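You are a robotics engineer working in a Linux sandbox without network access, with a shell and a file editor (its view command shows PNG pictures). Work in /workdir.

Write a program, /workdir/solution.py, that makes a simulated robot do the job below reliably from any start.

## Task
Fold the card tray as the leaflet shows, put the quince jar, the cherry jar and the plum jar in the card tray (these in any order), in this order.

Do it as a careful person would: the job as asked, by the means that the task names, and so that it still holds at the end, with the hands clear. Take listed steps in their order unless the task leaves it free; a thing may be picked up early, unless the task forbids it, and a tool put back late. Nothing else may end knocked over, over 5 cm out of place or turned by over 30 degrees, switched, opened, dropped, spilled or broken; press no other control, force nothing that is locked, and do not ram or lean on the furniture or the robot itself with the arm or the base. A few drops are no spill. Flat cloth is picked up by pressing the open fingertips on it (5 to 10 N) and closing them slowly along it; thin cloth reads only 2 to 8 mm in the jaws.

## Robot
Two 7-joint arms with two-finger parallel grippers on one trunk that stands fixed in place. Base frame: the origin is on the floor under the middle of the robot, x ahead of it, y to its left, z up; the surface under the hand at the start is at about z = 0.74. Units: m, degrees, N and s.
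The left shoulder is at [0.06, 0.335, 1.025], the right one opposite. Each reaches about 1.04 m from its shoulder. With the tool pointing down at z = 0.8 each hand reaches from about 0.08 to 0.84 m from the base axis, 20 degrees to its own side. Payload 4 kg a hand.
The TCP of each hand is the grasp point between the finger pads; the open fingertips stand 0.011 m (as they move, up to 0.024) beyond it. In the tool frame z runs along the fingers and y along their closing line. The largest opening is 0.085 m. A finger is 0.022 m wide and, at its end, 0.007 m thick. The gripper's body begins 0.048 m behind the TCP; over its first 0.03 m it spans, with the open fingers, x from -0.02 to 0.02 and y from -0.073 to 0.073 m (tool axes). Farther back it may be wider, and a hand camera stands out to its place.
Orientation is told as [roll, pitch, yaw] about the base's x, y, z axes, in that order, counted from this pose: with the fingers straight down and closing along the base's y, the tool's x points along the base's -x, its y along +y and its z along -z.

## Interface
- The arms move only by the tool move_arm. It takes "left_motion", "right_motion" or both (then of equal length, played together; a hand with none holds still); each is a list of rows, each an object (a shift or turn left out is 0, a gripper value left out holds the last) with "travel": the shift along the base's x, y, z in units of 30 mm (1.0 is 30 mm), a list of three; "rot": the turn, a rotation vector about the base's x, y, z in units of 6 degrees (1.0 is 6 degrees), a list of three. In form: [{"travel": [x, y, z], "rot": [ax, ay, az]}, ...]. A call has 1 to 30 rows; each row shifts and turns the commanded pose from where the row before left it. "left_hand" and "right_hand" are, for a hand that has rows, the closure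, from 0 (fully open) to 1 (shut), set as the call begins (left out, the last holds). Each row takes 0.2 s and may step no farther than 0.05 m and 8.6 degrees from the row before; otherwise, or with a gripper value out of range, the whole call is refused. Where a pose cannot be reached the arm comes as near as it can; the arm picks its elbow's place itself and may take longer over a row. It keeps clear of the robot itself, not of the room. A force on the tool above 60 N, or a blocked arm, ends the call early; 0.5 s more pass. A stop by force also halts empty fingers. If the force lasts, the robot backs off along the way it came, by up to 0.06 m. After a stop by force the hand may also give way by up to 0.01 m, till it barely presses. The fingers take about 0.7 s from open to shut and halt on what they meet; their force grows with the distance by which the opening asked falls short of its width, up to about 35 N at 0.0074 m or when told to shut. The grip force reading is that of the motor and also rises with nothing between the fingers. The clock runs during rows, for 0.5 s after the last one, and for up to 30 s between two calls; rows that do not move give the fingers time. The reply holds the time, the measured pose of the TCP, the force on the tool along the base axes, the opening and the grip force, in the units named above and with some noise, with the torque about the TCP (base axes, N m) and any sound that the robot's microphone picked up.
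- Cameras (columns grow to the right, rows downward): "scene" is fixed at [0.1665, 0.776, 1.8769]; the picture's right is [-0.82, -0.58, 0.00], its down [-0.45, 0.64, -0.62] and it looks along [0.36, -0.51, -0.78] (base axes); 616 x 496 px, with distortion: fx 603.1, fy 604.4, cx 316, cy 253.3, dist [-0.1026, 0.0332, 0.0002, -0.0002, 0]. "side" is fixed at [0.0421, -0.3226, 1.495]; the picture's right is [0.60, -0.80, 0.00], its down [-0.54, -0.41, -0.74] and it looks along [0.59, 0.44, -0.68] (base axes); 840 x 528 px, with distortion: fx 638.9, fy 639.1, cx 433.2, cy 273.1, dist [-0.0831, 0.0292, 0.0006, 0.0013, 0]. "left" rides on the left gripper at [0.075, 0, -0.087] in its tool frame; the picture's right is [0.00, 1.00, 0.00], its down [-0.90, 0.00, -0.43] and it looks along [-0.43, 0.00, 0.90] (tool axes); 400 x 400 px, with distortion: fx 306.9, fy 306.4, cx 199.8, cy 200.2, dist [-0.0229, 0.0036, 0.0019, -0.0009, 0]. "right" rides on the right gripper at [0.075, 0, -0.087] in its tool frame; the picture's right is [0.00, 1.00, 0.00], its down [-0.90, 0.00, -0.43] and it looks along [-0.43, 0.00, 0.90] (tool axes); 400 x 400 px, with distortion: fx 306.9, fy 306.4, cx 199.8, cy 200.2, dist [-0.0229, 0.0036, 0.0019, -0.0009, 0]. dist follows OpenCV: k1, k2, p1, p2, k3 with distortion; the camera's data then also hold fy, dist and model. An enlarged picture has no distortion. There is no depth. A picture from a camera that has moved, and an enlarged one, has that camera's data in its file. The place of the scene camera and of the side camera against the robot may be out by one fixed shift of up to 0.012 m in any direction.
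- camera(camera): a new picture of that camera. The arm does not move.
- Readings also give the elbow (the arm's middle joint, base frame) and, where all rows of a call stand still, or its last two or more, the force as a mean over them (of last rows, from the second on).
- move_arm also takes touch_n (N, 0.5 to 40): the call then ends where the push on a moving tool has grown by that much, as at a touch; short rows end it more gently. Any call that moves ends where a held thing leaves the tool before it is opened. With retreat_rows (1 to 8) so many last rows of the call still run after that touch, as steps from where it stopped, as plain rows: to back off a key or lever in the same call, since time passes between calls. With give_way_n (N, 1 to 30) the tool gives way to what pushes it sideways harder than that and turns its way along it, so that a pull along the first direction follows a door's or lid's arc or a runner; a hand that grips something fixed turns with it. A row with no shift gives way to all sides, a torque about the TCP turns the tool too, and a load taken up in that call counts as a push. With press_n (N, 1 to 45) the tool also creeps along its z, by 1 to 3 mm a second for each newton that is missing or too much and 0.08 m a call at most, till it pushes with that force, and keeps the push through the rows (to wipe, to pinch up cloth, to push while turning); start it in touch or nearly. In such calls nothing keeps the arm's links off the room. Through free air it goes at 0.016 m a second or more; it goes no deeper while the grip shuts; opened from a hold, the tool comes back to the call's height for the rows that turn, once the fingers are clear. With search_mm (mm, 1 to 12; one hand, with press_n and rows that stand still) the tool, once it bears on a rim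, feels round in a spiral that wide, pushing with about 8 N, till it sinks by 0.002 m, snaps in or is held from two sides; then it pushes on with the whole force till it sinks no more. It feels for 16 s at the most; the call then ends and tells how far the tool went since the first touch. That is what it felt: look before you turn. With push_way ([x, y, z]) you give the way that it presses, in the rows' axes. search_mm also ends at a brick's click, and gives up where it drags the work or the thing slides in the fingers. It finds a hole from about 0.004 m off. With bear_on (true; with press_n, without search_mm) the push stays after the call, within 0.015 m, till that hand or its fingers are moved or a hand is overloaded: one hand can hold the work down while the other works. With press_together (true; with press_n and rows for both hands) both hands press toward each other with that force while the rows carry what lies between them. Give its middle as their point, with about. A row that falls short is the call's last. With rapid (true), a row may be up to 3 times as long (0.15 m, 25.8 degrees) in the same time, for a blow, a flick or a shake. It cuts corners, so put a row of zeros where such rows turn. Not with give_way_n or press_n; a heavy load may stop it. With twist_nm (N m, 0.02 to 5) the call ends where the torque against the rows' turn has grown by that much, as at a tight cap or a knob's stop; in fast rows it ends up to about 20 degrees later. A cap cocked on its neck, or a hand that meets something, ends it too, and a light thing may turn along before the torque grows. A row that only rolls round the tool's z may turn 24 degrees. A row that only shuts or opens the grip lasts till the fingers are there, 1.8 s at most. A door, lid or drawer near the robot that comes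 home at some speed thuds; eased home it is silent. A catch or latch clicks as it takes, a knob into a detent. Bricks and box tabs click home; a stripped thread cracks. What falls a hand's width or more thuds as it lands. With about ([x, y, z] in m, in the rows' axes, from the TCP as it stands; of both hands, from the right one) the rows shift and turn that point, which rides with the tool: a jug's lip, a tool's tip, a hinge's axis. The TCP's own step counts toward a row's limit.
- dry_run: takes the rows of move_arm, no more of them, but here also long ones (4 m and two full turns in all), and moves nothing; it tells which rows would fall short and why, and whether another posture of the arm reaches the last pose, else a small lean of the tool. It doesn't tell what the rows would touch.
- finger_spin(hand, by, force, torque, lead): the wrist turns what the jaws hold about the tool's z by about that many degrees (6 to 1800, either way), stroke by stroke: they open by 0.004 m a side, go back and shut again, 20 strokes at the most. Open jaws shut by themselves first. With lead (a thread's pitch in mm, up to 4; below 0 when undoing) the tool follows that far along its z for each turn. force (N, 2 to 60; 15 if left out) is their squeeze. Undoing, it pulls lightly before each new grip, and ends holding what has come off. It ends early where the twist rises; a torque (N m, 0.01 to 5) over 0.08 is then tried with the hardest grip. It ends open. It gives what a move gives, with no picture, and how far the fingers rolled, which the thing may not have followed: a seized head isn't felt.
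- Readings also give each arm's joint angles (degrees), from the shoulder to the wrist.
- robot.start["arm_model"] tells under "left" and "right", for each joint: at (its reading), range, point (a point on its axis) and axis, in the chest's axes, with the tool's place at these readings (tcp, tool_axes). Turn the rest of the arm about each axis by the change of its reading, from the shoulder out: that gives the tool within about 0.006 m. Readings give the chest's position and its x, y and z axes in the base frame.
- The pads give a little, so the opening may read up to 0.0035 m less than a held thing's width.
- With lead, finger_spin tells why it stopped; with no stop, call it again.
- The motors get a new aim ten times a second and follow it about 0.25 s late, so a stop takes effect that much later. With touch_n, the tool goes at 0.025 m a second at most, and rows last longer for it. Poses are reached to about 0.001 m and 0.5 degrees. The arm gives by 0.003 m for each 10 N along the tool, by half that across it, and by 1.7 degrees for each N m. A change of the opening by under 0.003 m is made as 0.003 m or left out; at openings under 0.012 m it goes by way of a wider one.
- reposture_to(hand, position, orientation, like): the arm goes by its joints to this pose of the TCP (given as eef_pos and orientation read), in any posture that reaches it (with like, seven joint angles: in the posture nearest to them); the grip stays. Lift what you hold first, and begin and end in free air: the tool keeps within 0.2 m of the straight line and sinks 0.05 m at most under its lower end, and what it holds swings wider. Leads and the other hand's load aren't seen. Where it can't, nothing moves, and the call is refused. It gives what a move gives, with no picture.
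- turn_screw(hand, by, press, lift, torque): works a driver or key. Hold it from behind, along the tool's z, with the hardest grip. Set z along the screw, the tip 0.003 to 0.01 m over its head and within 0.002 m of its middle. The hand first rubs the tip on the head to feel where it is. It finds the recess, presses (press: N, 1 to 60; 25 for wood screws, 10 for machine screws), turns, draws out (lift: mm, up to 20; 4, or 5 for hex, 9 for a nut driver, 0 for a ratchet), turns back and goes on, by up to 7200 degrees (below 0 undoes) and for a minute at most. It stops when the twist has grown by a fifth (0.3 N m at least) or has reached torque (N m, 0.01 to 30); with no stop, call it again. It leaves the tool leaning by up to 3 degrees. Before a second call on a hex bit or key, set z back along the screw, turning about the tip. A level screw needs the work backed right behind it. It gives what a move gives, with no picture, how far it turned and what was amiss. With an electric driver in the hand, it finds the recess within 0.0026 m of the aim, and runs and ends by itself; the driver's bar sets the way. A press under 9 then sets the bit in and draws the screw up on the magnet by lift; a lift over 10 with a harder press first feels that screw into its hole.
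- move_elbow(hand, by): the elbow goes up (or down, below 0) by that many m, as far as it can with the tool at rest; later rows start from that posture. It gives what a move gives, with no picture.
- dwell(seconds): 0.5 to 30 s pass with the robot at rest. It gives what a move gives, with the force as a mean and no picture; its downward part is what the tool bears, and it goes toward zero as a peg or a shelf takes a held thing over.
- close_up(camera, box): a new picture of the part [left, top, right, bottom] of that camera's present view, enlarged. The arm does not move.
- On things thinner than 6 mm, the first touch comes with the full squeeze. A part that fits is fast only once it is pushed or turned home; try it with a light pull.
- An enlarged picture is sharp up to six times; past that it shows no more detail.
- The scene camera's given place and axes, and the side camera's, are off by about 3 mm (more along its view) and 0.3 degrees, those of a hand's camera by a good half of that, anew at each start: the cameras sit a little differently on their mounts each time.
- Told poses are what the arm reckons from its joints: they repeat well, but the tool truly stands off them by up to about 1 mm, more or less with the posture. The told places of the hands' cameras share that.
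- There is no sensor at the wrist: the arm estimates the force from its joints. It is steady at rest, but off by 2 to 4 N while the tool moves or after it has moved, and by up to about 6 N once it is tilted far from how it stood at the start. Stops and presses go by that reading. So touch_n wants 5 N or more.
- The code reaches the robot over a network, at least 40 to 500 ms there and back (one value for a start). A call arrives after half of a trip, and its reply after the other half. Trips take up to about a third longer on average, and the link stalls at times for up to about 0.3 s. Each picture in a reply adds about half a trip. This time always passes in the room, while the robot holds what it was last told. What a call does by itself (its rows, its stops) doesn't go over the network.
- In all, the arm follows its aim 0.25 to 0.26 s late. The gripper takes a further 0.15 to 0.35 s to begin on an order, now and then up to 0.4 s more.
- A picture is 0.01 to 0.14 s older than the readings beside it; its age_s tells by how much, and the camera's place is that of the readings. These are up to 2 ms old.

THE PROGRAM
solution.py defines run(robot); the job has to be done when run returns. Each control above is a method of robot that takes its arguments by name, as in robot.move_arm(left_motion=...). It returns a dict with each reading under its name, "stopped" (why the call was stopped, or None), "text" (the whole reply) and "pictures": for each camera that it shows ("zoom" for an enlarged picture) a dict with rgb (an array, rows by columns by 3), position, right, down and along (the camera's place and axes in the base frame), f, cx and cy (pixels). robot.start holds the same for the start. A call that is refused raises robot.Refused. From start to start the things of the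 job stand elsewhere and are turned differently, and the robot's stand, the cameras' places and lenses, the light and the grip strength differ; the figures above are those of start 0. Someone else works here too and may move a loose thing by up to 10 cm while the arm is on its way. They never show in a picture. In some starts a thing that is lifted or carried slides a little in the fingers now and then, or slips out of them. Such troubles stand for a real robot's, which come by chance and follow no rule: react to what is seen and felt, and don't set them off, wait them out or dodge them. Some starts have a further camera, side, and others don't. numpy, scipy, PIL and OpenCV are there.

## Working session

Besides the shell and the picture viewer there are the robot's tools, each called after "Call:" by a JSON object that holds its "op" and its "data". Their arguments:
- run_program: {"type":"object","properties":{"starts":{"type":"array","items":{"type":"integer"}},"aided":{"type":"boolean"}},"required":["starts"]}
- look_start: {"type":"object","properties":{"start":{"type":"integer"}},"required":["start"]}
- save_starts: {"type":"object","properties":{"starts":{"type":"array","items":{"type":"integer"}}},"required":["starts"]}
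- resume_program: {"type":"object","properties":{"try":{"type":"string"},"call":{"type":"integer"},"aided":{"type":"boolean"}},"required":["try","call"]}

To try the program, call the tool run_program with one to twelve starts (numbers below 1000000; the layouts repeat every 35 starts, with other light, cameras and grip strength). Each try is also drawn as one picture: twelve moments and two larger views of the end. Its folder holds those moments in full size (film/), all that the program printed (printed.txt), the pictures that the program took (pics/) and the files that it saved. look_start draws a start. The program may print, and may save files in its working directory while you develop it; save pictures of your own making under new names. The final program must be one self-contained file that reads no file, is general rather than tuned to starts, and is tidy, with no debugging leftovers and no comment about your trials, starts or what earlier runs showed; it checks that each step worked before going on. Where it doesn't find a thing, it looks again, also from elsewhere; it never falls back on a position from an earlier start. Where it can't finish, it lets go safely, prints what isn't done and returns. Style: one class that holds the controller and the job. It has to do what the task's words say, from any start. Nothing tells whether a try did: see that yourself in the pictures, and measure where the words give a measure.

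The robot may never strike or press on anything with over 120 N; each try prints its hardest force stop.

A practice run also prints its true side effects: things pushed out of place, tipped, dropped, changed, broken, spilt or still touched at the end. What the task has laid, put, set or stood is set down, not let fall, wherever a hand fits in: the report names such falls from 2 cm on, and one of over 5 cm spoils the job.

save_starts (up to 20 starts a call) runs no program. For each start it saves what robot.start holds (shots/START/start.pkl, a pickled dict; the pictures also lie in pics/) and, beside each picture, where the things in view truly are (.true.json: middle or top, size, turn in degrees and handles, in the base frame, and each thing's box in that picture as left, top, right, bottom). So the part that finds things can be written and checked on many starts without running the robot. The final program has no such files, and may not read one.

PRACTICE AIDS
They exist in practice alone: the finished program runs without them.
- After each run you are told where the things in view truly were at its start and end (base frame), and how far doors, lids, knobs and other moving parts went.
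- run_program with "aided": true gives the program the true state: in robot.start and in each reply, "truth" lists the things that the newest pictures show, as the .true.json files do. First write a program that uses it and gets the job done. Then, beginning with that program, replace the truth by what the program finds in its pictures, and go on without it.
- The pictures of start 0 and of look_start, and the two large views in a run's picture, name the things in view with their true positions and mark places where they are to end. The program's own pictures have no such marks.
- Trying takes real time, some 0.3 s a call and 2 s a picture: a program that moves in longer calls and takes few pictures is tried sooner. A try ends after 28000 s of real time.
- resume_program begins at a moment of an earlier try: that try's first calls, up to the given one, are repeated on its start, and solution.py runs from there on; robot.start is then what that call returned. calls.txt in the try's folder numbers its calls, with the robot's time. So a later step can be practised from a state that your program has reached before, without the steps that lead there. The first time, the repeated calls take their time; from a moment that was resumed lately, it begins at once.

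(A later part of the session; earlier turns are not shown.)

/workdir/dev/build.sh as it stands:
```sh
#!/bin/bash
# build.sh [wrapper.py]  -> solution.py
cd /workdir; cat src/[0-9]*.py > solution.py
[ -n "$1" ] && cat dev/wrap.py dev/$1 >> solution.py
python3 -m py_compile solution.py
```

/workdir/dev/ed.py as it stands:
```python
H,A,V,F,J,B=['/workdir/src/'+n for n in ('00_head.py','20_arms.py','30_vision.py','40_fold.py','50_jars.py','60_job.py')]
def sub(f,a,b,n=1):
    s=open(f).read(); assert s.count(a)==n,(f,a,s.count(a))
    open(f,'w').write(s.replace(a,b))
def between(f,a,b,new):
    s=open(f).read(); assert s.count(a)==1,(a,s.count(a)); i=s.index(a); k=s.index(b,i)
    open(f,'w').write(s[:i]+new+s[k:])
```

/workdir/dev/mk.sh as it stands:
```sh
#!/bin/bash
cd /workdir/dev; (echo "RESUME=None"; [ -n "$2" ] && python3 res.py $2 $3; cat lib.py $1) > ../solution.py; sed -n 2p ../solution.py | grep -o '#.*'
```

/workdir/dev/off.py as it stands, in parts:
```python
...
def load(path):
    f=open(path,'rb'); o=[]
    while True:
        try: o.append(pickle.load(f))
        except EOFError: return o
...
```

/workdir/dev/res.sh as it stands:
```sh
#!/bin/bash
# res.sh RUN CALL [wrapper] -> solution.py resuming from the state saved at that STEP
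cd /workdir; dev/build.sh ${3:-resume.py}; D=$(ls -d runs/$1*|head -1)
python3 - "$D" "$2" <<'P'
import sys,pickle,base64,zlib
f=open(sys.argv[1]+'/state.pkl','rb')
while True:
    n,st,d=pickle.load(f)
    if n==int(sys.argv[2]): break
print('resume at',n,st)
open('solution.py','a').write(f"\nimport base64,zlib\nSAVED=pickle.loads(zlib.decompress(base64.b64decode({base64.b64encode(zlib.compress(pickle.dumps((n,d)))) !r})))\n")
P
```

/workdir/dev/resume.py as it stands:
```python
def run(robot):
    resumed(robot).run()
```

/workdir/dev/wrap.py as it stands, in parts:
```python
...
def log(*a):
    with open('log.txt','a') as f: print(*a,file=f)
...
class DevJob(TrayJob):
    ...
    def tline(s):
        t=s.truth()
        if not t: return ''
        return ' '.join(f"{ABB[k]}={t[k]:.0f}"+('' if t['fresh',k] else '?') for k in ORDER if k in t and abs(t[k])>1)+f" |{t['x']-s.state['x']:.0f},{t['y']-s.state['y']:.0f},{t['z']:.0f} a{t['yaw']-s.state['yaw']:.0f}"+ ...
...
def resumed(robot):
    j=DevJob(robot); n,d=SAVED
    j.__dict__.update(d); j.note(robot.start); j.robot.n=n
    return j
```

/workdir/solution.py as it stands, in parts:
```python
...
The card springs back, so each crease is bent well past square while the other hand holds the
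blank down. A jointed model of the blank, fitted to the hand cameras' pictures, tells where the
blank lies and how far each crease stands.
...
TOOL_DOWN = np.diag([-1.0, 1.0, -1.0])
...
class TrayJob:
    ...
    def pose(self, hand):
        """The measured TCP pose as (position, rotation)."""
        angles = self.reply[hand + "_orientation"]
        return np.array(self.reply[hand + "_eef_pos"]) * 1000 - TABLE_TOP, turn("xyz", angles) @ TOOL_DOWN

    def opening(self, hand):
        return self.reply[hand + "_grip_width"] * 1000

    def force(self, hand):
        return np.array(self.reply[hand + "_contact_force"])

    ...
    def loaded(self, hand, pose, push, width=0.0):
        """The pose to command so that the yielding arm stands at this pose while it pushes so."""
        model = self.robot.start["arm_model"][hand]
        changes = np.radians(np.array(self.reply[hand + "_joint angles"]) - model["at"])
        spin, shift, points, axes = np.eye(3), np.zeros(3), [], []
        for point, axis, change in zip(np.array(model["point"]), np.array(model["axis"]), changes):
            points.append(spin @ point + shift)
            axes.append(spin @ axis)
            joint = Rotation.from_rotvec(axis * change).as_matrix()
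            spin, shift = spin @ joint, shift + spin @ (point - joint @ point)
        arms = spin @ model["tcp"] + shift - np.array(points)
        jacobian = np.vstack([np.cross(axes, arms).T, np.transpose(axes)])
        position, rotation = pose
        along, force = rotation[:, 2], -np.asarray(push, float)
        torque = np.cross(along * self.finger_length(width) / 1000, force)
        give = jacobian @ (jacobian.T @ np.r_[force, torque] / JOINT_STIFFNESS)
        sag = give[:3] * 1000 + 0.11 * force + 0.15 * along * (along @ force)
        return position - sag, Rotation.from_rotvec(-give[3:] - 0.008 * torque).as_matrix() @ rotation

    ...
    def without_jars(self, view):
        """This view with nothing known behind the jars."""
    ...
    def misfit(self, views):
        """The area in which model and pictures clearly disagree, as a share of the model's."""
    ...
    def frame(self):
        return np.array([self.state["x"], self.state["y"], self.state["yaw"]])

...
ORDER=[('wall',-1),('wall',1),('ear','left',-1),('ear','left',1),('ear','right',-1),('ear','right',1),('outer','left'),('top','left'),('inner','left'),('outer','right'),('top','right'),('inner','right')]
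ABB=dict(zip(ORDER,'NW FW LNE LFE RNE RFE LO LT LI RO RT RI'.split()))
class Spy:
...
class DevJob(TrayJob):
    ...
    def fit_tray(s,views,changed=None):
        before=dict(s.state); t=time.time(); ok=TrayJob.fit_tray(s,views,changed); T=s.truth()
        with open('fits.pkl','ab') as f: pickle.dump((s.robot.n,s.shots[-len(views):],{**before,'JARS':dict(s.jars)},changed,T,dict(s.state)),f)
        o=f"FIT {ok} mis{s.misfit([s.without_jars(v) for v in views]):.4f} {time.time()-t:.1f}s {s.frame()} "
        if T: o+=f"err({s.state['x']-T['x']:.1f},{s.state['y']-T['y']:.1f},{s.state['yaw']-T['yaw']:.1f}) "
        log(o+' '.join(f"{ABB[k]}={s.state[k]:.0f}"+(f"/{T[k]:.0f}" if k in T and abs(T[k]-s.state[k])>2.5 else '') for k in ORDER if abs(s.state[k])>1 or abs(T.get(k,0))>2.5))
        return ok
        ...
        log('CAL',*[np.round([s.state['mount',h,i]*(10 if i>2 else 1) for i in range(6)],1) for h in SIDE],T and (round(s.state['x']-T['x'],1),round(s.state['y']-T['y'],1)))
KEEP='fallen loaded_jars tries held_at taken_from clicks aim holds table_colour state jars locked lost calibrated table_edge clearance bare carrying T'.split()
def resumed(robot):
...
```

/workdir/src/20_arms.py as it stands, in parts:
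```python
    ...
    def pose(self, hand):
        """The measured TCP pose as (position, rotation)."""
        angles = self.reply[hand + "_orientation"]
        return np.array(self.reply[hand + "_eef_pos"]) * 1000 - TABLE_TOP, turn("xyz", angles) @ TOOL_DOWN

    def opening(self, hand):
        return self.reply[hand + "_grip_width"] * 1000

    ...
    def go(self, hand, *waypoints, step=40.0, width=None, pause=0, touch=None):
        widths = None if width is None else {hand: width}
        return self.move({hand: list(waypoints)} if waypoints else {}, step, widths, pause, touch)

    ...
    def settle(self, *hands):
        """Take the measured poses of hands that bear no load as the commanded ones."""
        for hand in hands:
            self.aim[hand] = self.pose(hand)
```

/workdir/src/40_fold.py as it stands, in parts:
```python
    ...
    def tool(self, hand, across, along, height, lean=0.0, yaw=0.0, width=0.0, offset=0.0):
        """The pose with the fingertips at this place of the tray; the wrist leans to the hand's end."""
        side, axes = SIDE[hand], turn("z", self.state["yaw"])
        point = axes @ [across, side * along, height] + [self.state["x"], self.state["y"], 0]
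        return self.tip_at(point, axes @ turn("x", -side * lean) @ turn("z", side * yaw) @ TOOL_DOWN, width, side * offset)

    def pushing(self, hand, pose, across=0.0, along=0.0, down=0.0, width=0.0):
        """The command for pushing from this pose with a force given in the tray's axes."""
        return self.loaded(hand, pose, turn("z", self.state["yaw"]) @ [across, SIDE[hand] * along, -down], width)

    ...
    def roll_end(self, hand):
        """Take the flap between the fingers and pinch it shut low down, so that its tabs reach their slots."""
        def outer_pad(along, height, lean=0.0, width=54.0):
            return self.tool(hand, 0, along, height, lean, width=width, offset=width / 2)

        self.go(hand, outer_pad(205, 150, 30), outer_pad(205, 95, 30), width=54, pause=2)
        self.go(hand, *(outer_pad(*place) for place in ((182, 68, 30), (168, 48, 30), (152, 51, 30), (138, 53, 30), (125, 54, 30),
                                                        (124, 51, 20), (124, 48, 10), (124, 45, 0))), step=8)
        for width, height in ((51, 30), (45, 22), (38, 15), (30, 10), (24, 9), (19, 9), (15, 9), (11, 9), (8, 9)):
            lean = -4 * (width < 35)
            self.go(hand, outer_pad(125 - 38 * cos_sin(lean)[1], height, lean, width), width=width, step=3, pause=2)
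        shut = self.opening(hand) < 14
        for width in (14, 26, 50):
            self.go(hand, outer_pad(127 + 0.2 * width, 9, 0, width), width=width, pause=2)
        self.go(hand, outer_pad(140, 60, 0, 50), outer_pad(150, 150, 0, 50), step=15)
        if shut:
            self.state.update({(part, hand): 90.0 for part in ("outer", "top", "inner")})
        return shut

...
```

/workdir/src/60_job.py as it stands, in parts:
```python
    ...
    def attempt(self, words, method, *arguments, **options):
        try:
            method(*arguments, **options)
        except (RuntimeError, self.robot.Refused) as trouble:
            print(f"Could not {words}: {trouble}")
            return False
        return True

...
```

View /workdir/view/a.png

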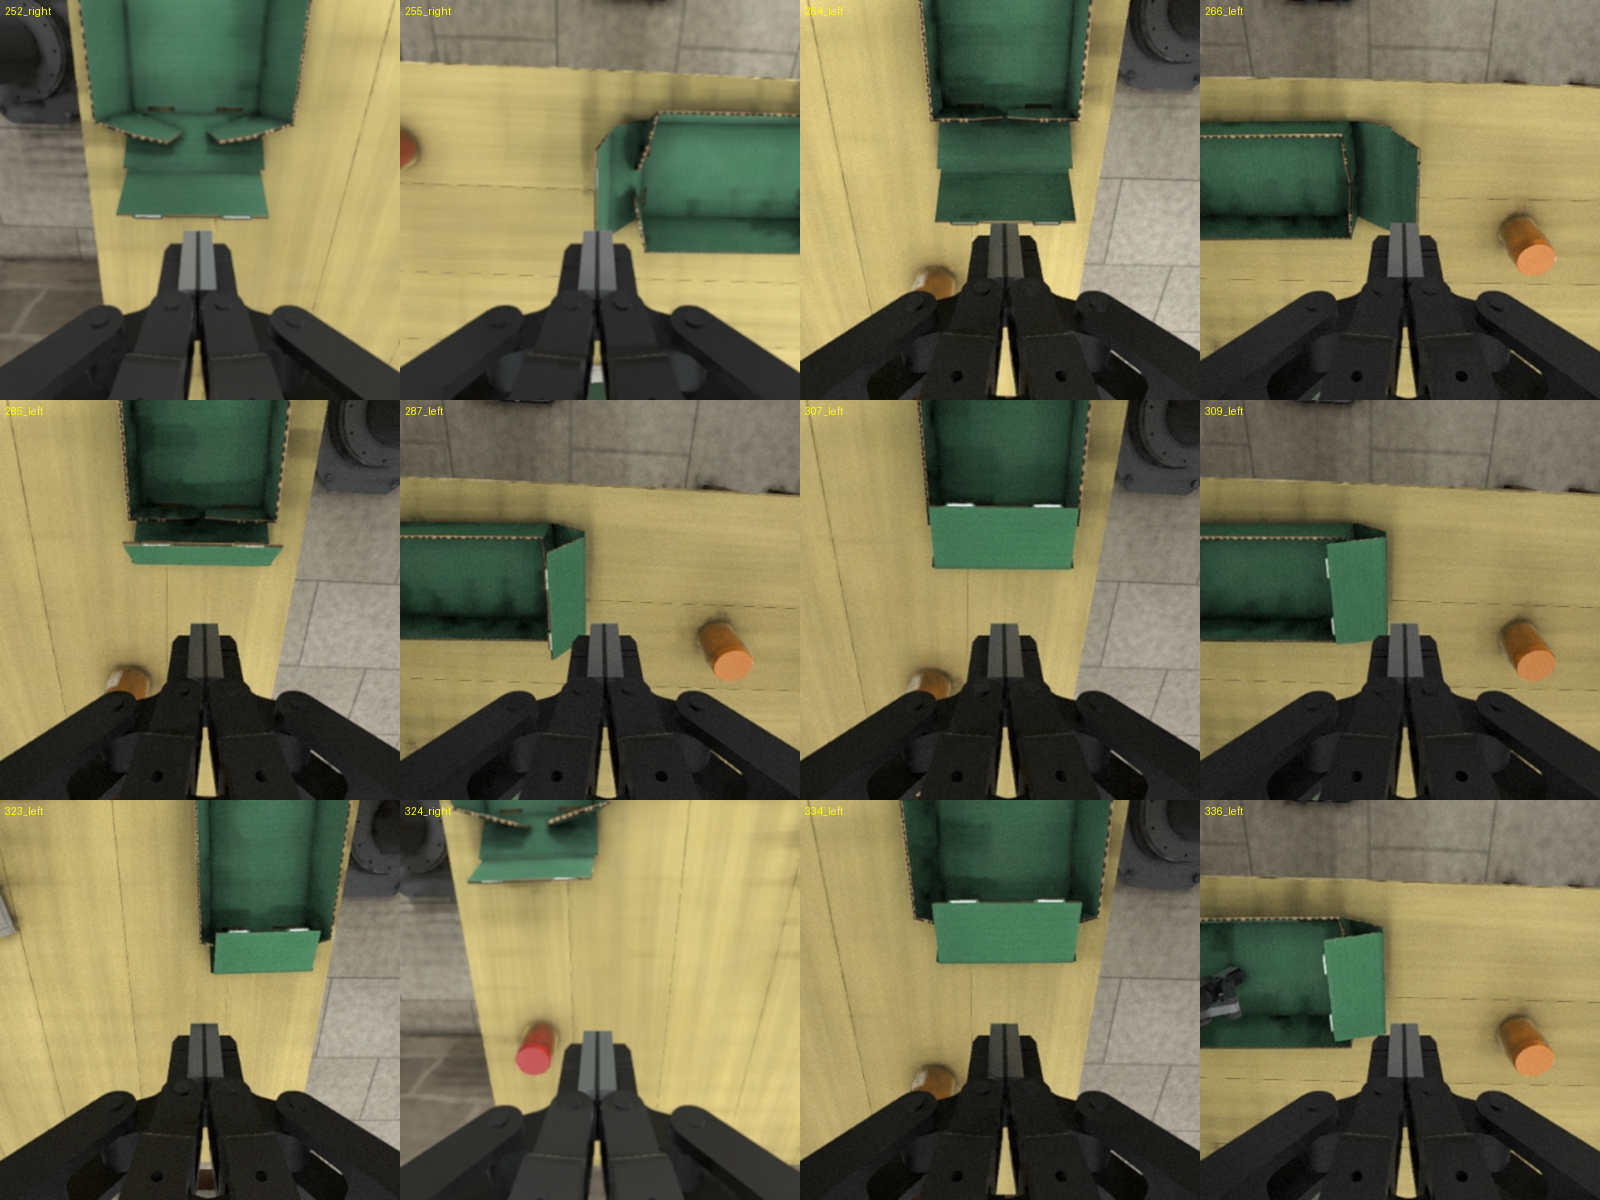

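```bash
cd /workdir && cat runs/065_start49/pics/285_left.json | tr -d ' \n' | cut -c1-600; echo; cat dev/resume.py; cat > dev/replay.py <<'P'
"""replay an unaided try's vision offline: python3 dev/replay.py RUNDIR  -> RUNDIR/state.pkl (by camera count), prints fits"""
import sys,json,glob,pickle,types,numpy as np,cv2
from scipy.spatial.transform import Rotation as Ro
D=sys.argv[1].rstrip('/'); LAST=int(sys.argv[2]) if len(sys.argv)>2 else 10**9
M=types.ModuleType('M'); exec(compile(open(D+'/solution.py').read(),'sol','exec'),M.__dict__)
np.set_printoptions(precision=1,suppress=True,linewidth=220)
ORDER=[('wall',-1),('wall',1),('ear','left',-1),('ear','left',1),('ear','right',-1),('ear','right',1),('outer','left'),('top','left'),('inner','left'),('outer','right'),('top','right'),('inner','right')]
ABB=dict(zip(ORDER,'NW FW LNE LFE RNE RFE LO LT LI RO RT RI'.split()))
KEEP='fallen loaded_jars tries held_at taken_from clicks aim holds table_colour state jars locked lost calibrated table_edge clearance bare carrying'.split()
files=sorted((f for f in glob.glob(D+'/pics/*.png') if not f.split('/')[-1].startswith('000')),key=lambda f:int(f.split('/')[-1].split('_')[0]))
calls=[int(l.split()[0]) for l in open(D+'/calls.txt') if l.split()[-1]=='camera']
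class Done(Exception): pass
class Fake:
    Refused=ValueError
    def __init__(s):
        s.start=pickle.load(open('/workdir/shots/%d/start.pkl'%(int(D.split('start')[-1])%35),'rb')); s.r=dict(s.start); s.k=0; s.n=0
    def camera(s,camera):
        f=files[s.k]; s.n=calls[s.k]; s.k+=1
        if s.n>LAST or camera not in f: print('stop at',s.n,f,camera); raise Done
        p=json.load(open(f[:-3]+'json')); p['rgb']=cv2.imread(f)[...,::-1].copy()
        return {'pictures':{camera:p},'text':''}
    def put(s,h,p,R):
        s.r[h+'_eef_pos']=(p+M.TABLE_TOP)/1000; s.r[h+'_orientation']=Ro.from_matrix(R@M.TOOL_DOWN.T).as_euler('xyz',degrees=True)
    def move_arm(s,**a):
        for h in M.SIDE:
            s.put(h,*J.aim[h]); s.r[h+'_contact_force']=[0,0,30]
            if h+'_hand' in a:
                w=(1-a[h+'_hand'])*.085
                s.r[h+'_grip_width']=.054 if sys._getframe(4).f_code.co_name=='grip' else w
        s.r.update(stopped=None,text=''); return dict(s.r)
    def reposture_to(s,hand,position,orientation,like):
        s.r[hand+'_eef_pos']=position; s.r[hand+'_orientation']=orientation; s.r[hand+'_joint angles']=like; return dict(s.r)
out=open(D+'/state.pkl','wb')
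class R(M.TrayJob):
    def fit_tray(s,views,changed=None):
        ok=super().fit_tray(views,changed)
        print(s.robot.n,'FIT',ok,f"mis{s.misfit([s.without_jars(v) for v in views]):.4f}",s.frame(),' '.join(f"{ABB[k]}={s.state[k]:.0f}" for k in ORDER if abs(s.state[k])>1))
        pickle.dump((s.robot.n,'fit',{k:v for k,v in s.__dict__.items() if k in KEEP}),out); return ok
    def next_step(s):
        st=super().next_step(); print('STEP',s.robot.n,st and st[0]); return st
    def press_end(s,hand): super().press_end(hand); s.clicks=2
J=R(Fake())
try: J.run()
except Done: pass
P
python3 dev/replay.py runs/065_start49 330
```

```text
{"position":[0.516,0.1372,1.0727],"right":[-0.9989,-0.046,0.0002],"down":[-0.0414,0.9009,0.4321],"along":[-0.0201,0.4316,-0.9018],"f":306.9,"cx":199.8,"cy":200.2,"fy":306.4,"dist":[-0.0229,0.0036,0.0019,-0.0009,0],"model":"radial","age_s":0.025}

def run(robot):
    resumed(robot).run()
STEP 0 look the table over
11 FIT True mis0.0020 [655.4  16.3   5.8] 
STEP 11 move the cherry jar aside
STEP 25 slide the blank into place
34 FIT True mis0.0064 [655.7  15.8   6.1] 
48 FIT True mis0.0015 [516.2  72.4   1.9] 
STEP 48 crease the far wall
56 FIT True mis0.0008 [516.3  72.1   1.8] 
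71 FIT True mis0.0010 [517.4  72.9   2. ] NW=4 FW=16
STEP 71 crease the near wall
79 FIT True mis0.0013 [517.5  72.7   2.1] NW=4 FW=16
94 FIT True mis0.0016 [517.   73.2   1.7] NW=15 FW=22
STEP 94 raise the long walls
102 FIT True mis0.0020 [516.9  73.    1.7] NW=15 FW=21
117 FIT True mis0.0013 [518.   72.4   1.8] NW=76 FW=78
STEP 117 fold the left ears in
132 FIT True mis0.0019 [518.9  72.2   2.2] NW=73 FW=76 LNE=75 LFE=76
STEP 132 fold the right ears in
142 FIT True mis0.0027 [517.5  73.    1.6] NW=75 FW=74 LNE=75 LFE=76
157 FIT True mis0.0033 [517.9  73.7   1.5] NW=75 FW=75 LNE=75 LFE=76 RNE=75 RFE=76
STEP 157 raise the right end wall
166 FIT True mis0.0025 [518.   74.3   1.5] NW=75 FW=75 LNE=75 LFE=76 RNE=75 RFE=76 RI=25
176 FIT True mis0.0040 [518.4  75.    1.4] NW=71 FW=74 LNE=75 LFE=76 RNE=74 RFE=75 RO=50 RI=25
STEP 176 raise the left end wall
186 FIT True mis0.0012 [519.2  72.7   2.3] NW=71 FW=75 LNE=75 LFE=76 RNE=74 RFE=75 RO=50 RI=25
195 FIT True mis0.0017 [519.2  73.1   2.3] NW=71 FW=74 LNE=75 LFE=77 RNE=74 RFE=75 LI=24 RO=50 RI=25
205 FIT True mis0.0034 [519.1  72.9   2.4] NW=70 FW=74 LNE=75 LFE=76 RNE=74 RFE=75 LO=49 LI=28 RO=50 RI=25
STEP 205 roll and lock the left end
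212 FIT True mis0.0030 [518.6  74.5   1.3] NW=70 FW=73 LNE=75 LFE=76 RNE=74 RFE=75 LO=49 LI=28 RO=50 RI=26
223 FIT True mis0.0010 [518.9  72.4   2.4] NW=91 FW=94 LNE=89 LFE=90 RNE=87 RFE=87 LO=42 LI=25 RO=50 RI=26
242 FIT True mis0.0030 [518.1  71.8   2.3] NW=91 FW=94 LNE=89 LFE=89 RNE=87 RFE=87 LO=52 LT=46 LI=25 RO=50 RI=26
263 FIT True mis0.0012 [518.5  80.1   3. ] NW=91 FW=94 LNE=72 LFE=69 RNE=87 RFE=87 LO=61 LT=46 LI=60 RO=50 RI=26
Could not roll and lock the left end: the left end has sprung open
STEP 263 look the table over
280 FIT True mis0.0100 [519.2  74.8   1.5] NW=75 FW=81 LNE=41 LFE=42 RNE=74 RFE=76 LO=54 LT=83 LI=75 RO=46 RT=2 RI=24
STEP 280 fold the left ears in
288 FIT True mis0.0091 [519.   73.4   2.8] NW=76 FW=80 LNE=44 LFE=51 RNE=74 RFE=76 LO=52 LT=65 LI=73 RO=46 RT=2 RI=24
303 FIT True mis0.0114 [519.9  61.3   2.5] NW=61 FW=62 LNE=91 LFE=85 RNE=74 RFE=76 LO=69 LT=49 LI=62 RO=46 RT=2 RI=24
Could not fold the left ears in: the tray has moved from under the hand that holds it
STEP 303 look the table over
320 FIT True mis0.0034 [517.1  67.6   2. ] NW=62 FW=61 LNE=100 LFE=103 RNE=74 RFE=75 LO=71 LT=34 LI=58 RO=46 RT=4 RI=23
STEP 320 raise the long walls
328 FIT True mis0.0029 [518.2  67.7   2.9] NW=61 FW=62 LNE=99 LFE=108 RNE=74 RFE=75 LO=72 LT=27 LI=63 RO=46 RT=4 RI=23
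stop at 341 runs/065_start49/pics/393_left.png left
```

```bash
cd /workdir && cat > dev/t49.py <<'P'
def run(robot):
    j=resumed(robot); j.settle('left')
    j.aim['right']=j.pushing('right',j.tool('right',0,121,59,yaw=90,width=50),down=24,width=50)
    log('start',j.tline(),j.pose('right')[0],j.aim['right'][0])
    j.attempt('roll',j.roll_end,'left')
    j.attempt('look',j.look,'left',{("outer",'left'):(40,90)})
P
dev/res.sh 065_start49 242 t49.py
```

```text
resume at 242 fit
```

Call:
{"op": "resume_program", "data": {"try": "065_start49", "call": 242, "aided": true}}

```text
start 49: the program ran to its end; ended at 626 s after 23 calls; force stops 0; side effects: harvest left front ear is still touched; harvest left back ear is still touched; picture: runs/067_start49/film.png
truly, at the start (base frame, m): card tray middle [0.657, 0.016, 0.741], turned 96.0 degrees; quince jar middle [0.601, 0.426, 0.776], turned 69.0 degrees; card tray inside top [0.653, 0.016, 0.743], turned 96.0 degrees; cherry jar middle [0.496, -0.256, 0.776], turned -39.0 degrees; plum jar middle [0.583, -0.45, 0.776], turned 144.0 degrees; card tray right back ear middle [0.546, 0.156, 0.741], turned to 0.0 degrees (shut 90.0, open 0.0); card tray right wall top middle [0.638, 0.205, 0.741], turned to 0.0 degrees (shut 90.0, open 0.0); card tray right outer wall middle [0.642, 0.17, 0.741], turned to 0.0 degrees (shut 90.0, open 0.0); card tray right inner wall middle [0.635, 0.239, 0.741], turned to 0.0 degrees (shut 90.0, open 0.0); card tray back wall middle [0.56, 0.006, 0.741], turned to 0.0 degrees (shut 90.0, open 0.0); card tray left back ear middle [0.576, -0.143, 0.741], turned to 0.0 degrees (shut 90.0, open 0.0); card tray right front ear middle [0.738, 0.175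, 0.741], turned to 0.0 degrees (shut 90.0, open 0.0); card tray left inner wall middle [0.68, -0.207, 0.741], turned to 0.0 degrees (shut 90.0, open 0.0); card tray left wall top middle [0.676, -0.173, 0.741], turned to 0.0 degrees (shut 90.0, open 0.0); card tray left outer wall middle [0.673, -0.138, 0.741], turned to 0.0 degrees (shut 90.0, open 0.0); card tray front wall middle [0.755, 0.026, 0.741], turned to 0.0 degrees (shut 90.0, open 0.0)
truly, at the end (base frame, m): card tray middle [0.518, 0.07, 0.742], turned 92.0 degrees; quince jar middle [0.601, 0.426, 0.776], turned 69.0 degrees; card tray inside top [0.514, 0.07, 0.743], turned 92.0 degrees; cherry jar middle [0.498, -0.362, 0.776], turned -39.0 degrees; plum jar middle [0.583, -0.45, 0.776], turned 144.0 degrees; card tray left front ear middle [0.558, -0.05, 0.772], turned to 86.3 degrees (shut 90.0, open 0.0); card tray left back ear middle [0.485, -0.052, 0.772], turned to 86.6 degrees (shut 90.0, open 0.0); card tray left outer wall middle [0.522, -0.078, 0.761], turned to 38.7 degrees (shut 90.0, open 0.0); card tray left wall top middle [0.523, -0.105, 0.783], turned to 1.3 degrees (shut 90.0, open 0.0); card tray left inner wall middle [0.523, -0.12, 0.814], turned to 26.2 degrees (shut 90.0, open 0.0); card tray front wall middle [0.584, 0.072, 0.773], turned to 90.1 degrees (shut 90.0, open 0.0); card tray back wall middle [0.451, 0.068, 0.773], turned to 90.4 degrees (shut 90.0, open 0.0); card tray right inner wall middle [0.514, 0.187, 0.775], turned to 102.7 degrees (shut 90.0, open 0.0); card tray right wall top middle [0.514, 0.19, 0.806], turned to 76.5 degrees (shut 90.0, open 0.0); card tray right front ear middle [0.551, 0.191, 0.772], turned to 89.6 degrees (shut 90.0, open 0.0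); card tray right back ear middle [0.478, 0.189, 0.772], turned to 89.6 degrees (shut 90.0, open 0.0)
truly, parts that move: card tray right back ear turns from 90 (shut) to 0 (open) degrees: 0 at the start, 0 to 129.5 on the way, 89.6 at the end; card tray right wall top turns from 90 (shut) to 0 (open) degrees: 0 at the start, 0 to 97.2 on the way, 76.5 at the end; card tray right outer wall turns from 90 (shut) to 0 (open) degrees: 0 at the start, 0 to 91.9 on the way, 89.7 at the end; card tray right inner wall turns from 90 (shut) to 0 (open) degrees: 0 at the start, 0 to 109.7 on the way, 102.7 at the end; card tray back wall turns from 90 (shut) to 0 (open) degrees: 0 at the start, 0 to 133.6 on the way, 90.4 at the end; card tray left back ear turns from 90 (shut) to 0 (open) degrees: 0 at the start, 0 to 130.1 on the way, 86.6 at the end; card tray right front ear turns from 90 (shut) to 0 (open) degrees: 0 at the start, -0.2 to 130.4 on the way, 89.6 at the end; card tray left inner wall turns from 90 (shut) to 0 (open) degrees: 0 at the start, 0 to 53.2 on the way, 26.2 at the end
```

```bash
cd /workdir; cat runs/067*/log.txt | cut -c1-220
```

```text
start NW=92 FW=92 LNE=88 LFE=88 RNE=88 RFE=88 LT=47 LI=25 RO=46 RT=1 RI=26 |-1,0,1 a-0 [519.9 -48.1  72.2] [519.4 -51.9  66. ]
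[243] roll_end L(-1,181,108.7) F(0,-1,-1) w54  NW=92? FW=92 LNE=88 LFE=88 RNE=88 RFE=88 LO=50 LT=47 LI=25 RO=46 RT=1 RI=26 |-1,0,1 a-0 
[244] roll_end L(0,97,47.3) F(-0,3,3) w54  NW=92? FW=91 LNE=90 LFE=90 RNE=88 RFE=88 LO=90 LT=67 LI=47 RO=46 RT=1 RI=26 |-1,0,1 a-0 
[245] roll_end L(1,101,37.1) F(-0,1,0) w51  NW=92? FW=88 LNE=89 LFE=89 RNE=88 RFE=88 LO=86 LT=76 LI=52 RO=46 RT=1 RI=26 |-1,-2,1 a-0 row 4 (left hand): LEFT
[246] roll_end L(-0,100,30.0) F(1,-1,1) w51 R(-3,-121,51.2) F(-2,2,14) w53  NW=92? FW=91 LNE=90 LFE=90 RNE=87 RFE=87 LO=87 LT=82 LI=51 RO=43 RT=1 RI=26 |-1,-2,1 a-0 
[247] roll_end L(0,102,22.6) F(1,-1,2) w45  NW=92? FW=91 LNE=90 LFE=90 RNE=88 RFE=87 LO=88 LT=88 LI=54 RO=42 RT=1 RI=26 |-1,-2,1 a-0 
[248] roll_end L(1,105,15.1) F(1,-1,1) w38  NW=92? FW=91 LNE=90 LFE=90 RNE=88 RFE=87 LO=89 LT=94 LI=57 RO=42 RT=1 RI=26 |-1,-2,1 a-0 
[249] roll_end L(0,111,12.0) F(-3,-1,6) w30  NW=92? FW=91 LNE=90 LFE=90 RNE=88 RFE=87 LO=89 LT=97 LI=64 RO=42 RT=1 RI=26 |-1,-3,1 a-0 
[250] roll_end L(0,112,11.9) F(-2,-4,5) w26  NW=92? FW=91 LNE=90 LFE=90 RNE=88 RFE=87 LO=89 LT=85 LI=80 RO=42 RT=1 RI=26 |-1,-3,1 a-0 
[251] roll_end L(1,119,8.2) F(-1,1,-1) w19  NW=92? FW=90 LNE=90 LFE=90 RNE=87 RFE=87 LO=90 LT=70 LI=109 RO=42 RT=1 RI=26 |-0,-3,1 a-0 row 3 (left hand): LEFT
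[252] roll_end L(1,119,8.2) F(-1,1,-1) w19 R(-2,-121,50.9) F(-0,2,11) w53  NW=92? FW=90 LNE=90 LFE=90 RNE=87 RFE=87 LO=90 LT=70 LI=109 RO=42 RT=1 RI=26 |-0,-3,2 a-0 
[253] roll_end L(0,119,8.2) F(-1,-1,-1) w16  NW=90 FW=90? LNE=90 LFE=90 RNE=87 RFE=87 LO=90 LT=70 LI=109 RO=42 RT=1 RI=26 |-0,-3,2 a-0 
[254] roll_end L(-0,118,8.6) F(-0,-0,1) w12  NW=90 FW=90? LNE=90 LFE=90 RNE=87 RFE=87 LO=90 LT=69 LI=109 RO=42 RT=1 RI=26 |-1,-2,2 a-0 row 3 (left hand): LEFT
[255] roll_end L(0,119,9.1) F(0,-3,-0) w12 R(-2,-122,50.9) F(-1,1,11) w53  NW=90 FW=90? LNE=90 LFE=90 RNE=86 RFE=86 LO=90 LT=69 LI=110 RO=39 RT=1 RI=26 |-0,-2,2 a-0 
[256] roll_end L(0,119,10.2) F(-1,-4,-1) w11  NW=90 FW=90? LNE=90 LFE=90 RNE=86 RFE=86 LO=90 LT=70 LI=110 RO=39 RT=1 RI=26 |-0,-1,3 a-0 
[257] roll_end L(0,122,8.6) F(-1,-2,1) w15  NW=90 FW=90? LNE=90 LFE=90 RNE=86 RFE=86 LO=90 LT=76 LI=104 RO=39 RT=1 RI=26 |-0,-1,2 a-0 
[258] roll_end L(-0,119,9.4) F(-0,1,-0) w26  NW=90 FW=90? LNE=90 LFE=90 RNE=86 RFE=86 LO=90 LT=76 LI=103 RO=39 RT=1 RI=26 |-0,-1,2 a-0 
[259] roll_end L(0,112,8.8) F(-0,1,1) w50  NW=90 FW=90? LNE=90 LFE=90 RNE=86 RFE=86 LO=90 LT=76 LI=103 RO=39 RT=1 RI=26 |-0,-1,2 a-0 
[260] roll_end L(0,124,150.4) F(0,0,-3) w50  NW=90 FW=90 LNE=90 LFE=90? RNE=86 RFE=86 LO=90 LT=76 LI=103 RO=39 RT=1 RI=26 |-0,-1,2 a-0 
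[261] rise L(-1,125,154.6) F(-1,-0,-1) w50  NW=90 FW=90 LNE=90 LFE=90? RNE=86 RFE=86 LO=90 LT=76 LI=103 RO=39 RT=1 RI=26 |-0,-1,2 a-0 
[262] look L(0,139,220.3) F(-1,0,-3)  NW=90 FW=90 LNE=90 LFE=90? RNE=86 RFE=86 LO=90 LT=76 LI=103 RO=39 RT=1 RI=26 |-0,-2,2 a-0 
[264] look L(-70,179,270.3) F(0,1,-1)  NW=90 FW=90 LNE=90 LFE=90 RNE=87 RFE=86 LO=90? LT=76 LI=103 RO=39 RT=1 RI=26 |-0,-2,2 a-0 
FIT True mis0.0000 0.7s [519.   68.5   2.1] err(1.0,-1.5,0.1) NW=89 FW=91 LNE=89 LFE=89 RNE=87 RFE=87 LO=89 LT=90/76 LI=90/103 RO=50/39 RI=26
```

```bash
cd /workdir && python3 - <<'P'
import sys; sys.path.insert(0,'dev')
from ed import *
sub(F,'''        shut = self.opening(hand) < 14
        for width in (14, 26, 50):
            self.go(hand, outer_pad(127 + 0.2 * width, 9, 0, width), width=width, pause=2)
''','''        shut = self.opening(hand) < 14
        for height in (6, 4, 2, 0):
            self.go(hand, outer_pad(125, height, 0, 8), width=0, step=1.5, pause=2)
        for width in (14, 26, 50):
            self.go(hand, outer_pad(127 + 0.2 * width, 9, 0, width), width=width, pause=2)
''')
P
cat > dev/t49.py <<'P'
def run(robot):
    j=resumed(robot); j.settle('left')
    j.aim['right']=j.pushing('right',j.tool('right',0,121,59,yaw=90,width=50),down=24,width=50)
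    j.attempt('roll',j.roll_end,'left')
P
dev/res.sh 065_start49 242 t49.py; cat > rl <<'P'
#!/bin/bash
D=$(ls -d /workdir/runs/*/ | tail -1); echo $D
sed -E 's/NW=[^L]*LNE=[0-9?]* LFE=[0-9?]* RNE=[0-9?]* RFE=[0-9?]*//; s/ +/ /g; s/ R\([^)]*\) F\([^)]*\) w5[0-9]//' $D/log.txt | cut -c1-${W:-150} | sed -n "${1:-1,\$}p"
P
chmod +x rl
```

```text
resume at 242 fit
```

Call:
{"op": "resume_program", "data": {"try": "065_start49", "call": 242, "aided": true}}

```text
start 49: the program ran to its end; ended at 622 s after 22 calls; force stops 0; side effects: harvest left front ear is still touched; harvest left back ear is still touched; picture: runs/068_start49/film.png
truly, at the start (base frame, m): card tray middle [0.657, 0.016, 0.741], turned 96.0 degrees; quince jar middle [0.601, 0.426, 0.776], turned 69.0 degrees; card tray inside top [0.653, 0.016, 0.743], turned 96.0 degrees; cherry jar middle [0.496, -0.256, 0.776], turned -39.0 degrees; plum jar middle [0.583, -0.45, 0.776], turned 144.0 degrees; card tray right back ear middle [0.546, 0.156, 0.741], turned to 0.0 degrees (shut 90.0, open 0.0); card tray right wall top middle [0.638, 0.205, 0.741], turned to 0.0 degrees (shut 90.0, open 0.0); card tray right outer wall middle [0.642, 0.17, 0.741], turned to 0.0 degrees (shut 90.0, open 0.0); card tray right inner wall middle [0.635, 0.239, 0.741], turned to 0.0 degrees (shut 90.0, open 0.0); card tray back wall middle [0.56, 0.006, 0.741], turned to 0.0 degrees (shut 90.0, open 0.0); card tray left back ear middle [0.576, -0.143, 0.741], turned to 0.0 degrees (shut 90.0, open 0.0); card tray right front ear middle [0.738, 0.175, 0.741], turned to 0.0 degrees (shut 90.0, open 0.0); card tray left inner wall middle [0.68, -0.207, 0.741], turned to 0.0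 degrees (shut 90.0, open 0.0); card tray left wall top middle [0.676, -0.173, 0.741], turned to 0.0 degrees (shut 90.0, open 0.0); card tray left outer wall middle [0.673, -0.138, 0.741], turned to 0.0 degrees (shut 90.0, open 0.0); card tray front wall middle [0.755, 0.026, 0.741], turned to 0.0 degrees (shut 90.0, open 0.0)
truly, at the end (base frame, m): card tray middle [0.518, 0.071, 0.742], turned 92.0 degrees; quince jar middle [0.601, 0.426, 0.776], turned 69.0 degrees; card tray inside top [0.514, 0.071, 0.743], turned 92.0 degrees; cherry jar middle [0.498, -0.362, 0.776], turned -39.0 degrees; plum jar middle [0.583, -0.45, 0.776], turned 144.0 degrees; card tray left front ear middle [0.557, -0.049, 0.771], turned to 87.9 degrees (shut 90.0, open 0.0); card tray left back ear middle [0.485, -0.051, 0.771], turned to 87.9 degrees (shut 90.0, open 0.0); card tray left outer wall middle [0.522, -0.075, 0.763], turned to 43.4 degrees (shut 90.0, open 0.0); card tray left wall top middle [0.523, -0.1, 0.787], turned to 1.3 degrees (shut 90.0, open 0.0); card tray left inner wall middle [0.523, -0.113, 0.819], turned to 26.3 degrees (shut 90.0, open 0.0); card tray right wall top middle [0.514, 0.191, 0.805], turned to 80.2 degrees (shut 90.0, open 0.0); card tray right inner wall middle [0.514, 0.188, 0.775], turned to 99.0 degrees (shut 90.0, open 0.0); card tray right outer wall middle [0.514, 0.195, 0.773], turned to 89.6 degrees (shut 90.0, open 0.0); card tray front wall middle [0.583, 0.073, 0.773], turned to 91.2 degrees (shut 90.0, open 0.0); card tray back wall middle [0.452, 0.069, 0.773], turned to 91.2 degrees (shut 90.0, open 0.0); card tray right back ear middle [0.478, 0.19, 0.771], turned to 89.6 degrees (shut 90.0, open 0.0)
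truly, parts that move: card tray right back ear turns from 90 (shut) to 0 (open) degrees: 0 at the start, 0 to 90 on the way, 89.6 at the end; card tray right wall top turns from 90 (shut) to 0 (open) degrees: 0 at the start, 0 to 95.8 on the way, 80.2 at the end; card tray right outer wall turns from 90 (shut) to 0 (open) degrees: 0 at the start, 0 to 90.4 on the way, 89.6 at the end; card tray right inner wall turns from 90 (shut) to 0 (open) degrees: 0 at the start, 0 to 101.2 on the way, 99 at the end; card tray back wall turns from 90 (shut) to 0 (open) degrees: 0 at the start, 0 to 92 on the way, 91.2 at the end; card tray left back ear turns from 90 (shut) to 0 (open) degrees: 0 at the start, 0 to 88.4 on the way, 87.9 at the end; card tray right front ear turns from 90 (shut) to 0 (open) degrees: 0 at the start, 0 to 90 on the way, 89.6 at the end; card tray left inner wall turns from 90 (shut) to 0 (open) degrees: 0 at the start, 0 to 26.4 on the way, 26.3 at the end
```

```bash
cd /workdir; ./rl '5,$'
```

```text
/workdir/runs/068_start49/
[247] roll_end L(-0,102,22.5) F(-1,0,-0) w46 LO=89 LT=78 LI=63 RO=46 RT=1 RI=26 |-1,0,2 a-0 
[248] roll_end L(0,106,15.4) F(-1,-0,-0) w40 LO=88 LT=88 LI=62 RO=45 RT=1 RI=26 |-1,-1,1 a-0 row 5 (left hand): LEFT
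[249] roll_end L(1,106,15.7) F(-1,0,1) w38 LO=89 LT=89 LI=62 RO=44 RT=1 RI=26 |-1,0,1 a-1 
[250] roll_end L(1,111,12.8) F(-1,-1,7) w30 LO=90 LT=96 LI=64 RO=44 RT=1 RI=26 |-1,0,1 a-0 
[251] roll_end L(1,113,12.8) F(-2,-2,7) w26 LO=90 LT=86 LI=77 RO=44 RT=1 RI=26 |-1,0,1 a-0 
[252] roll_end L(1,115,12.9) F(-2,-2,6) w22 LO=90 LT=76 LI=92 RO=44 RT=1 RI=26 |-1,0,1 a-0 
[253] roll_end L(1,121,9.2) F(-0,1,-1) w15 LO=90 LT=78 LI=101 RO=43 RT=1 RI=26 |-0,-1,1 a-0 row 3 (left hand): LEFT
[254] roll_end L(0,121,7.9) F(-1,0,0) w15 LO=90 LT=78 LI=101 RO=43 RT=1 RI=26 |-0,-1,2 a-0 
[255] roll_end L(0,121,8.1) F(-2,-2,-1) w12 LO=90 LT=80 LI=101 RO=43 RT=1 RI=26 |-0,-1,2 a-0 
[256] roll_end L(-0,120,9.9) F(-2,-3,-0) w10 LO=90 LT=79 LI=101 RO=43 RT=1 RI=26 |-0,-1,3 a-0 t1 
[257] roll_end L(-0,120,7.4) F(-2,-4,1) w10 LO=90 LT=79 LI=101 RO=43 RT=1 RI=26 |-0,-1,1 a-0 
[258] roll_end L(-0,120,7.4) F(-3,-3,7) w10 LO=90 LT=80 LI=101 RO=43 RT=1 RI=26 |-0,-1,1 a-0 
[259] roll_end L(-0,120,7.3) F(-4,-2,9) w10 LO=90 LT=80 LI=100 RO=43 RT=1 RI=26 |-0,-1,1 a-0 
[260] roll_end L(-0,120,7.2) F(-5,-2,13) w10 LO=90 LT=80 LI=100 RO=43 RT=1 RI=26 |-0,-1,1 a-0 heard: click, click
[261] roll_end L(-0,122,8.8) F(-1,-3,-1) w15 LO=90 LT=80 LI=100 RO=43 RT=1 RI=26 |-0,-1,2 a-0 
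[262] roll_end L(0,120,8.6) F(-1,1,-2) w26 LO=90 LT=80 LI=99 RO=43 RT=1 RI=26 |-0,-1,2 a-0 
[263] roll_end L(0,113,9.1) F(-0,2,1) w50 LO=90 LT=80 LI=99 RO=43 RT=1 RI=26 |-0,-1,2 a-0 
[264] roll_end L(-1,125,150.3) F(-1,-0,-1) w50 LO=90 LT=80 LI=99 RO=43 RT=1 RI=26 |-0,-1,2 a-0 
```

```bash
cd /workdir && python3 - <<'P'
import sys; sys.path.insert(0,'dev')
from ed import *
sub(F,'''        for height in (6, 4, 2, 0):
            self.go(hand, outer_pad(125, height, 0, 8), width=0, step=1.5, pause=2)
''','''        for down in (12, 24, 36):
            self.go(hand, self.pushing(hand, outer_pad(125, 6, 0, 10), down=down), step=3, pause=2)
''')
P
cat > dev/t49.py <<'P'
def run(robot):
    j=resumed(robot); j.settle('left')
    j.aim['right']=j.pushing('right',j.tool('right',0,121,59,yaw=90,width=50),down=24,width=50)
    j.state['y']+=DY
    j.attempt('roll',j.roll_end,'left')
P
dev/res.sh 065_start49 242 t49.py; echo DY=3 >> solution.py
```

```text
resume at 242 fit
```

Call:
{"op": "resume_program", "data": {"try": "065_start49", "call": 242, "aided": true}}

```text
start 49: the program ran to its end; ended at 617 s after 18 calls; force stops 0; side effects: harvest left front ear is still touched; harvest left back ear is still touched; picture: runs/069_start49/film.png
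truly, at the start (base frame, m): card tray middle [0.657, 0.016, 0.741], turned 96.0 degrees; quince jar middle [0.601, 0.426, 0.776], turned 69.0 degrees; card tray inside top [0.653, 0.016, 0.743], turned 96.0 degrees; cherry jar middle [0.496, -0.256, 0.776], turned -39.0 degrees; plum jar middle [0.583, -0.45, 0.776], turned 144.0 degrees; card tray right back ear middle [0.546, 0.156, 0.741], turned to 0.0 degrees (shut 90.0, open 0.0); card tray right wall top middle [0.638, 0.205, 0.741], turned to 0.0 degrees (shut 90.0, open 0.0); card tray right outer wall middle [0.642, 0.17, 0.741], turned to 0.0 degrees (shut 90.0, open 0.0); card tray right inner wall middle [0.635, 0.239, 0.741], turned to 0.0 degrees (shut 90.0, open 0.0); card tray back wall middle [0.56, 0.006, 0.741], turned to 0.0 degrees (shut 90.0, open 0.0); card tray left back ear middle [0.576, -0.143, 0.741], turned to 0.0 degrees (shut 90.0, open 0.0); card tray right front ear middle [0.738, 0.175, 0.741], turned to 0.0 degrees (shut 90.0, open 0.0); card tray left inner wall middle [0.68, -0.207, 0.741], turned to 0.0 degrees (shut 90.0, open 0.0); card tray left wall top middle [0.676, -0.173, 0.741], turned to 0.0 degrees (shut 90.0, open 0.0); card tray left outer wall middle [0.673, -0.138, 0.741], turned to 0.0 degrees (shut 90.0, open 0.0); card tray front wall middle [0.755, 0.026, 0.741], turned to 0.0 degrees (shut 90.0, open 0.0)
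truly, at the end (base frame, m): card tray middle [0.516, 0.075, 0.744], turned 92.0 degrees; quince jar middle [0.601, 0.426, 0.776], turned 69.0 degrees; card tray inside top [0.512, 0.075, 0.746], turned 92.0 degrees; cherry jar middle [0.498, -0.362, 0.776], turned -39.0 degrees; plum jar middle [0.583, -0.45, 0.776], turned 144.0 degrees; card tray left back ear middle [0.485, -0.048, 0.771], turned to 87.8 degrees (shut 90.0, open 0.0); card tray left outer wall middle [0.522, -0.071, 0.763], turned to 44.2 degrees (shut 90.0, open 0.0); card tray left wall top middle [0.523, -0.096, 0.787], turned to 1.4 degrees (shut 90.0, open 0.0); card tray left front ear middle [0.557, -0.045, 0.771], turned to 87.7 degrees (shut 90.0, open 0.0); card tray left inner wall middle [0.524, -0.109, 0.819], turned to 26.3 degrees (shut 90.0, open 0.0); card tray right wall top middle [0.512, 0.194, 0.811], turned to 73.4 degrees (shut 90.0, open 0.0); card tray right inner wall middle [0.512, 0.191, 0.78], turned to 105.7 degrees (shut 90.0, open 0.0); card tray right outer wall middle [0.511, 0.198, 0.778], turned to 89.8 degrees (shut 90.0, open 0.0); card tray right front ear middle [0.548, 0.196, 0.776], turned to 89.6 degrees (shut 90.0, open 0.0); card tray right back ear middle [0.476, 0.193, 0.776], turned to 89.6 degrees (shut 90.0, open 0.0); card tray back wall middle [0.45, 0.072, 0.776], turned to 91.1 degrees (shut 90.0, open 0.0)
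truly, parts that move: card tray right back ear turns from 90 (shut) to 0 (open) degrees: 0 at the start, 0 to 89.8 on the way, 89.6 at the end; card tray right wall top turns from 90 (shut) to 0 (open) degrees: 0 at the start, 0 to 81.1 on the way, 73.4 at the end; card tray right outer wall turns from 90 (shut) to 0 (open) degrees: 0 at the start, 0 to 90.3 on the way, 89.8 at the end; card tray right inner wall turns from 90 (shut) to 0 (open) degrees: 0 at the start, 0 to 108.5 on the way, 105.7 at the end; card tray back wall turns from 90 (shut) to 0 (open) degrees: 0 at the start, 0 to 92 on the way, 91.1 at the end; card tray left back ear turns from 90 (shut) to 0 (open) degrees: 0 at the start, 0 to 88.4 on the way, 87.8 at the end; card tray right front ear turns from 90 (shut) to 0 (open) degrees: 0 at the start, 0 to 89.8 on the way, 89.6 at the end; card tray left inner wall turns from 90 (shut) to 0 (open) degrees: 0 at the start, 0 to 26.4 on the way, 26.3 at the end
```

```bash
cd /workdir; ./rl '2,$'
```

```text
/workdir/runs/069_start49/
[244] roll_end L(0,97,46.8) F(-0,2,3) w54 LO=88 LT=76 LI=40 RO=46 RT=1 RI=26 |-1,-3,1 a-0 
[245] roll_end L(0,99,30.7) F(-0,0,1) w50 LO=88 LT=78 LI=54 RO=46 RT=1 RI=26 |-1,-3,1 a-0 
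[246] roll_end L(0,102,22.3) F(-0,0,1) w44 LO=88 LT=79 LI=64 RO=46 RT=1 RI=26 |-1,-3,1 a-0 
[247] roll_end L(0,105,15.6) F(1,-2,1) w38 LO=88 LT=78 LI=74 RO=46 RT=1 RI=26 |-1,-3,1 a-0 
[248] roll_end L(0,112,9.5) F(-1,-2,-0) w30 LO=89 LT=81 LI=84 RO=46 RT=1 RI=26 |-1,-3,1 a-0 
[249] roll_end L(-0,114,8.8) F(-1,-2,1) w22 LO=90 LT=76 LI=94 RO=46 RT=1 RI=26 |-1,-2,2 a-0 
[250] roll_end L(0,116,9.1) F(-0,-2,-1) w20 LO=89 LT=73 LI=99 RO=46 RT=1 RI=26 |-1,-2,2 a-0 
[251] roll_end L(0,119,9.1) F(-1,-1,-1) w14 LO=90 LT=70 LI=108 RO=46 RT=1 RI=26 |-1,-1,2 a-0 
[252] roll_end L(0,122,9.2) F(-0,-1,0) w14 LO=90 LT=71 LI=108 RO=45 RT=1 RI=26 |-1,0,2 a-0 
[253] roll_end L(-0,121,10.0) F(1,-4,-1) w10 LO=90 LT=72 LI=108 RO=45 RT=1 RI=26 |-1,0,3 a-0 t1 
[254] roll_end L(0,121,3.7) F(-0,1,6) w10 LO=90 LT=73 LI=107 RO=44 RT=1 RI=26 |-1,1,1 a-0 
[255] roll_end L(-0,120,2.5) F(-1,0,16) w9 LO=90 LT=73 LI=107 RO=44 RT=1 RI=26 |-1,1,1 a-0 
[256] roll_end L(-0,120,2.3) F(-2,-1,26) w10 LO=90 LT=73 LI=107 RO=44 RT=1 RI=26 |-1,0,1 a-0 
[257] roll_end L(-0,123,8.7) F(-1,-1,-2) w14 LO=90 LT=73 LI=106 RO=44 RT=1 RI=26 |-2,1,4 a-0 t1 
[258] roll_end L(0,119,9.1) F(-1,3,-0) w26 LO=90 LT=73 LI=106 RO=44 RT=1 RI=26 |-2,1,4 a-0 t1 
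[259] roll_end L(-0,112,9.3) F(-0,2,0) w50 LO=90 LT=73 LI=106 RO=44 RT=1 RI=26 |-2,1,4 a-0 t1 
[260] roll_end L(0,124,150.9) F(-0,1,-2) w50 LO=90 LT=73 LI=106 RO=44 RT=1 RI=26 |-2,0,4 a-0 t1 
```

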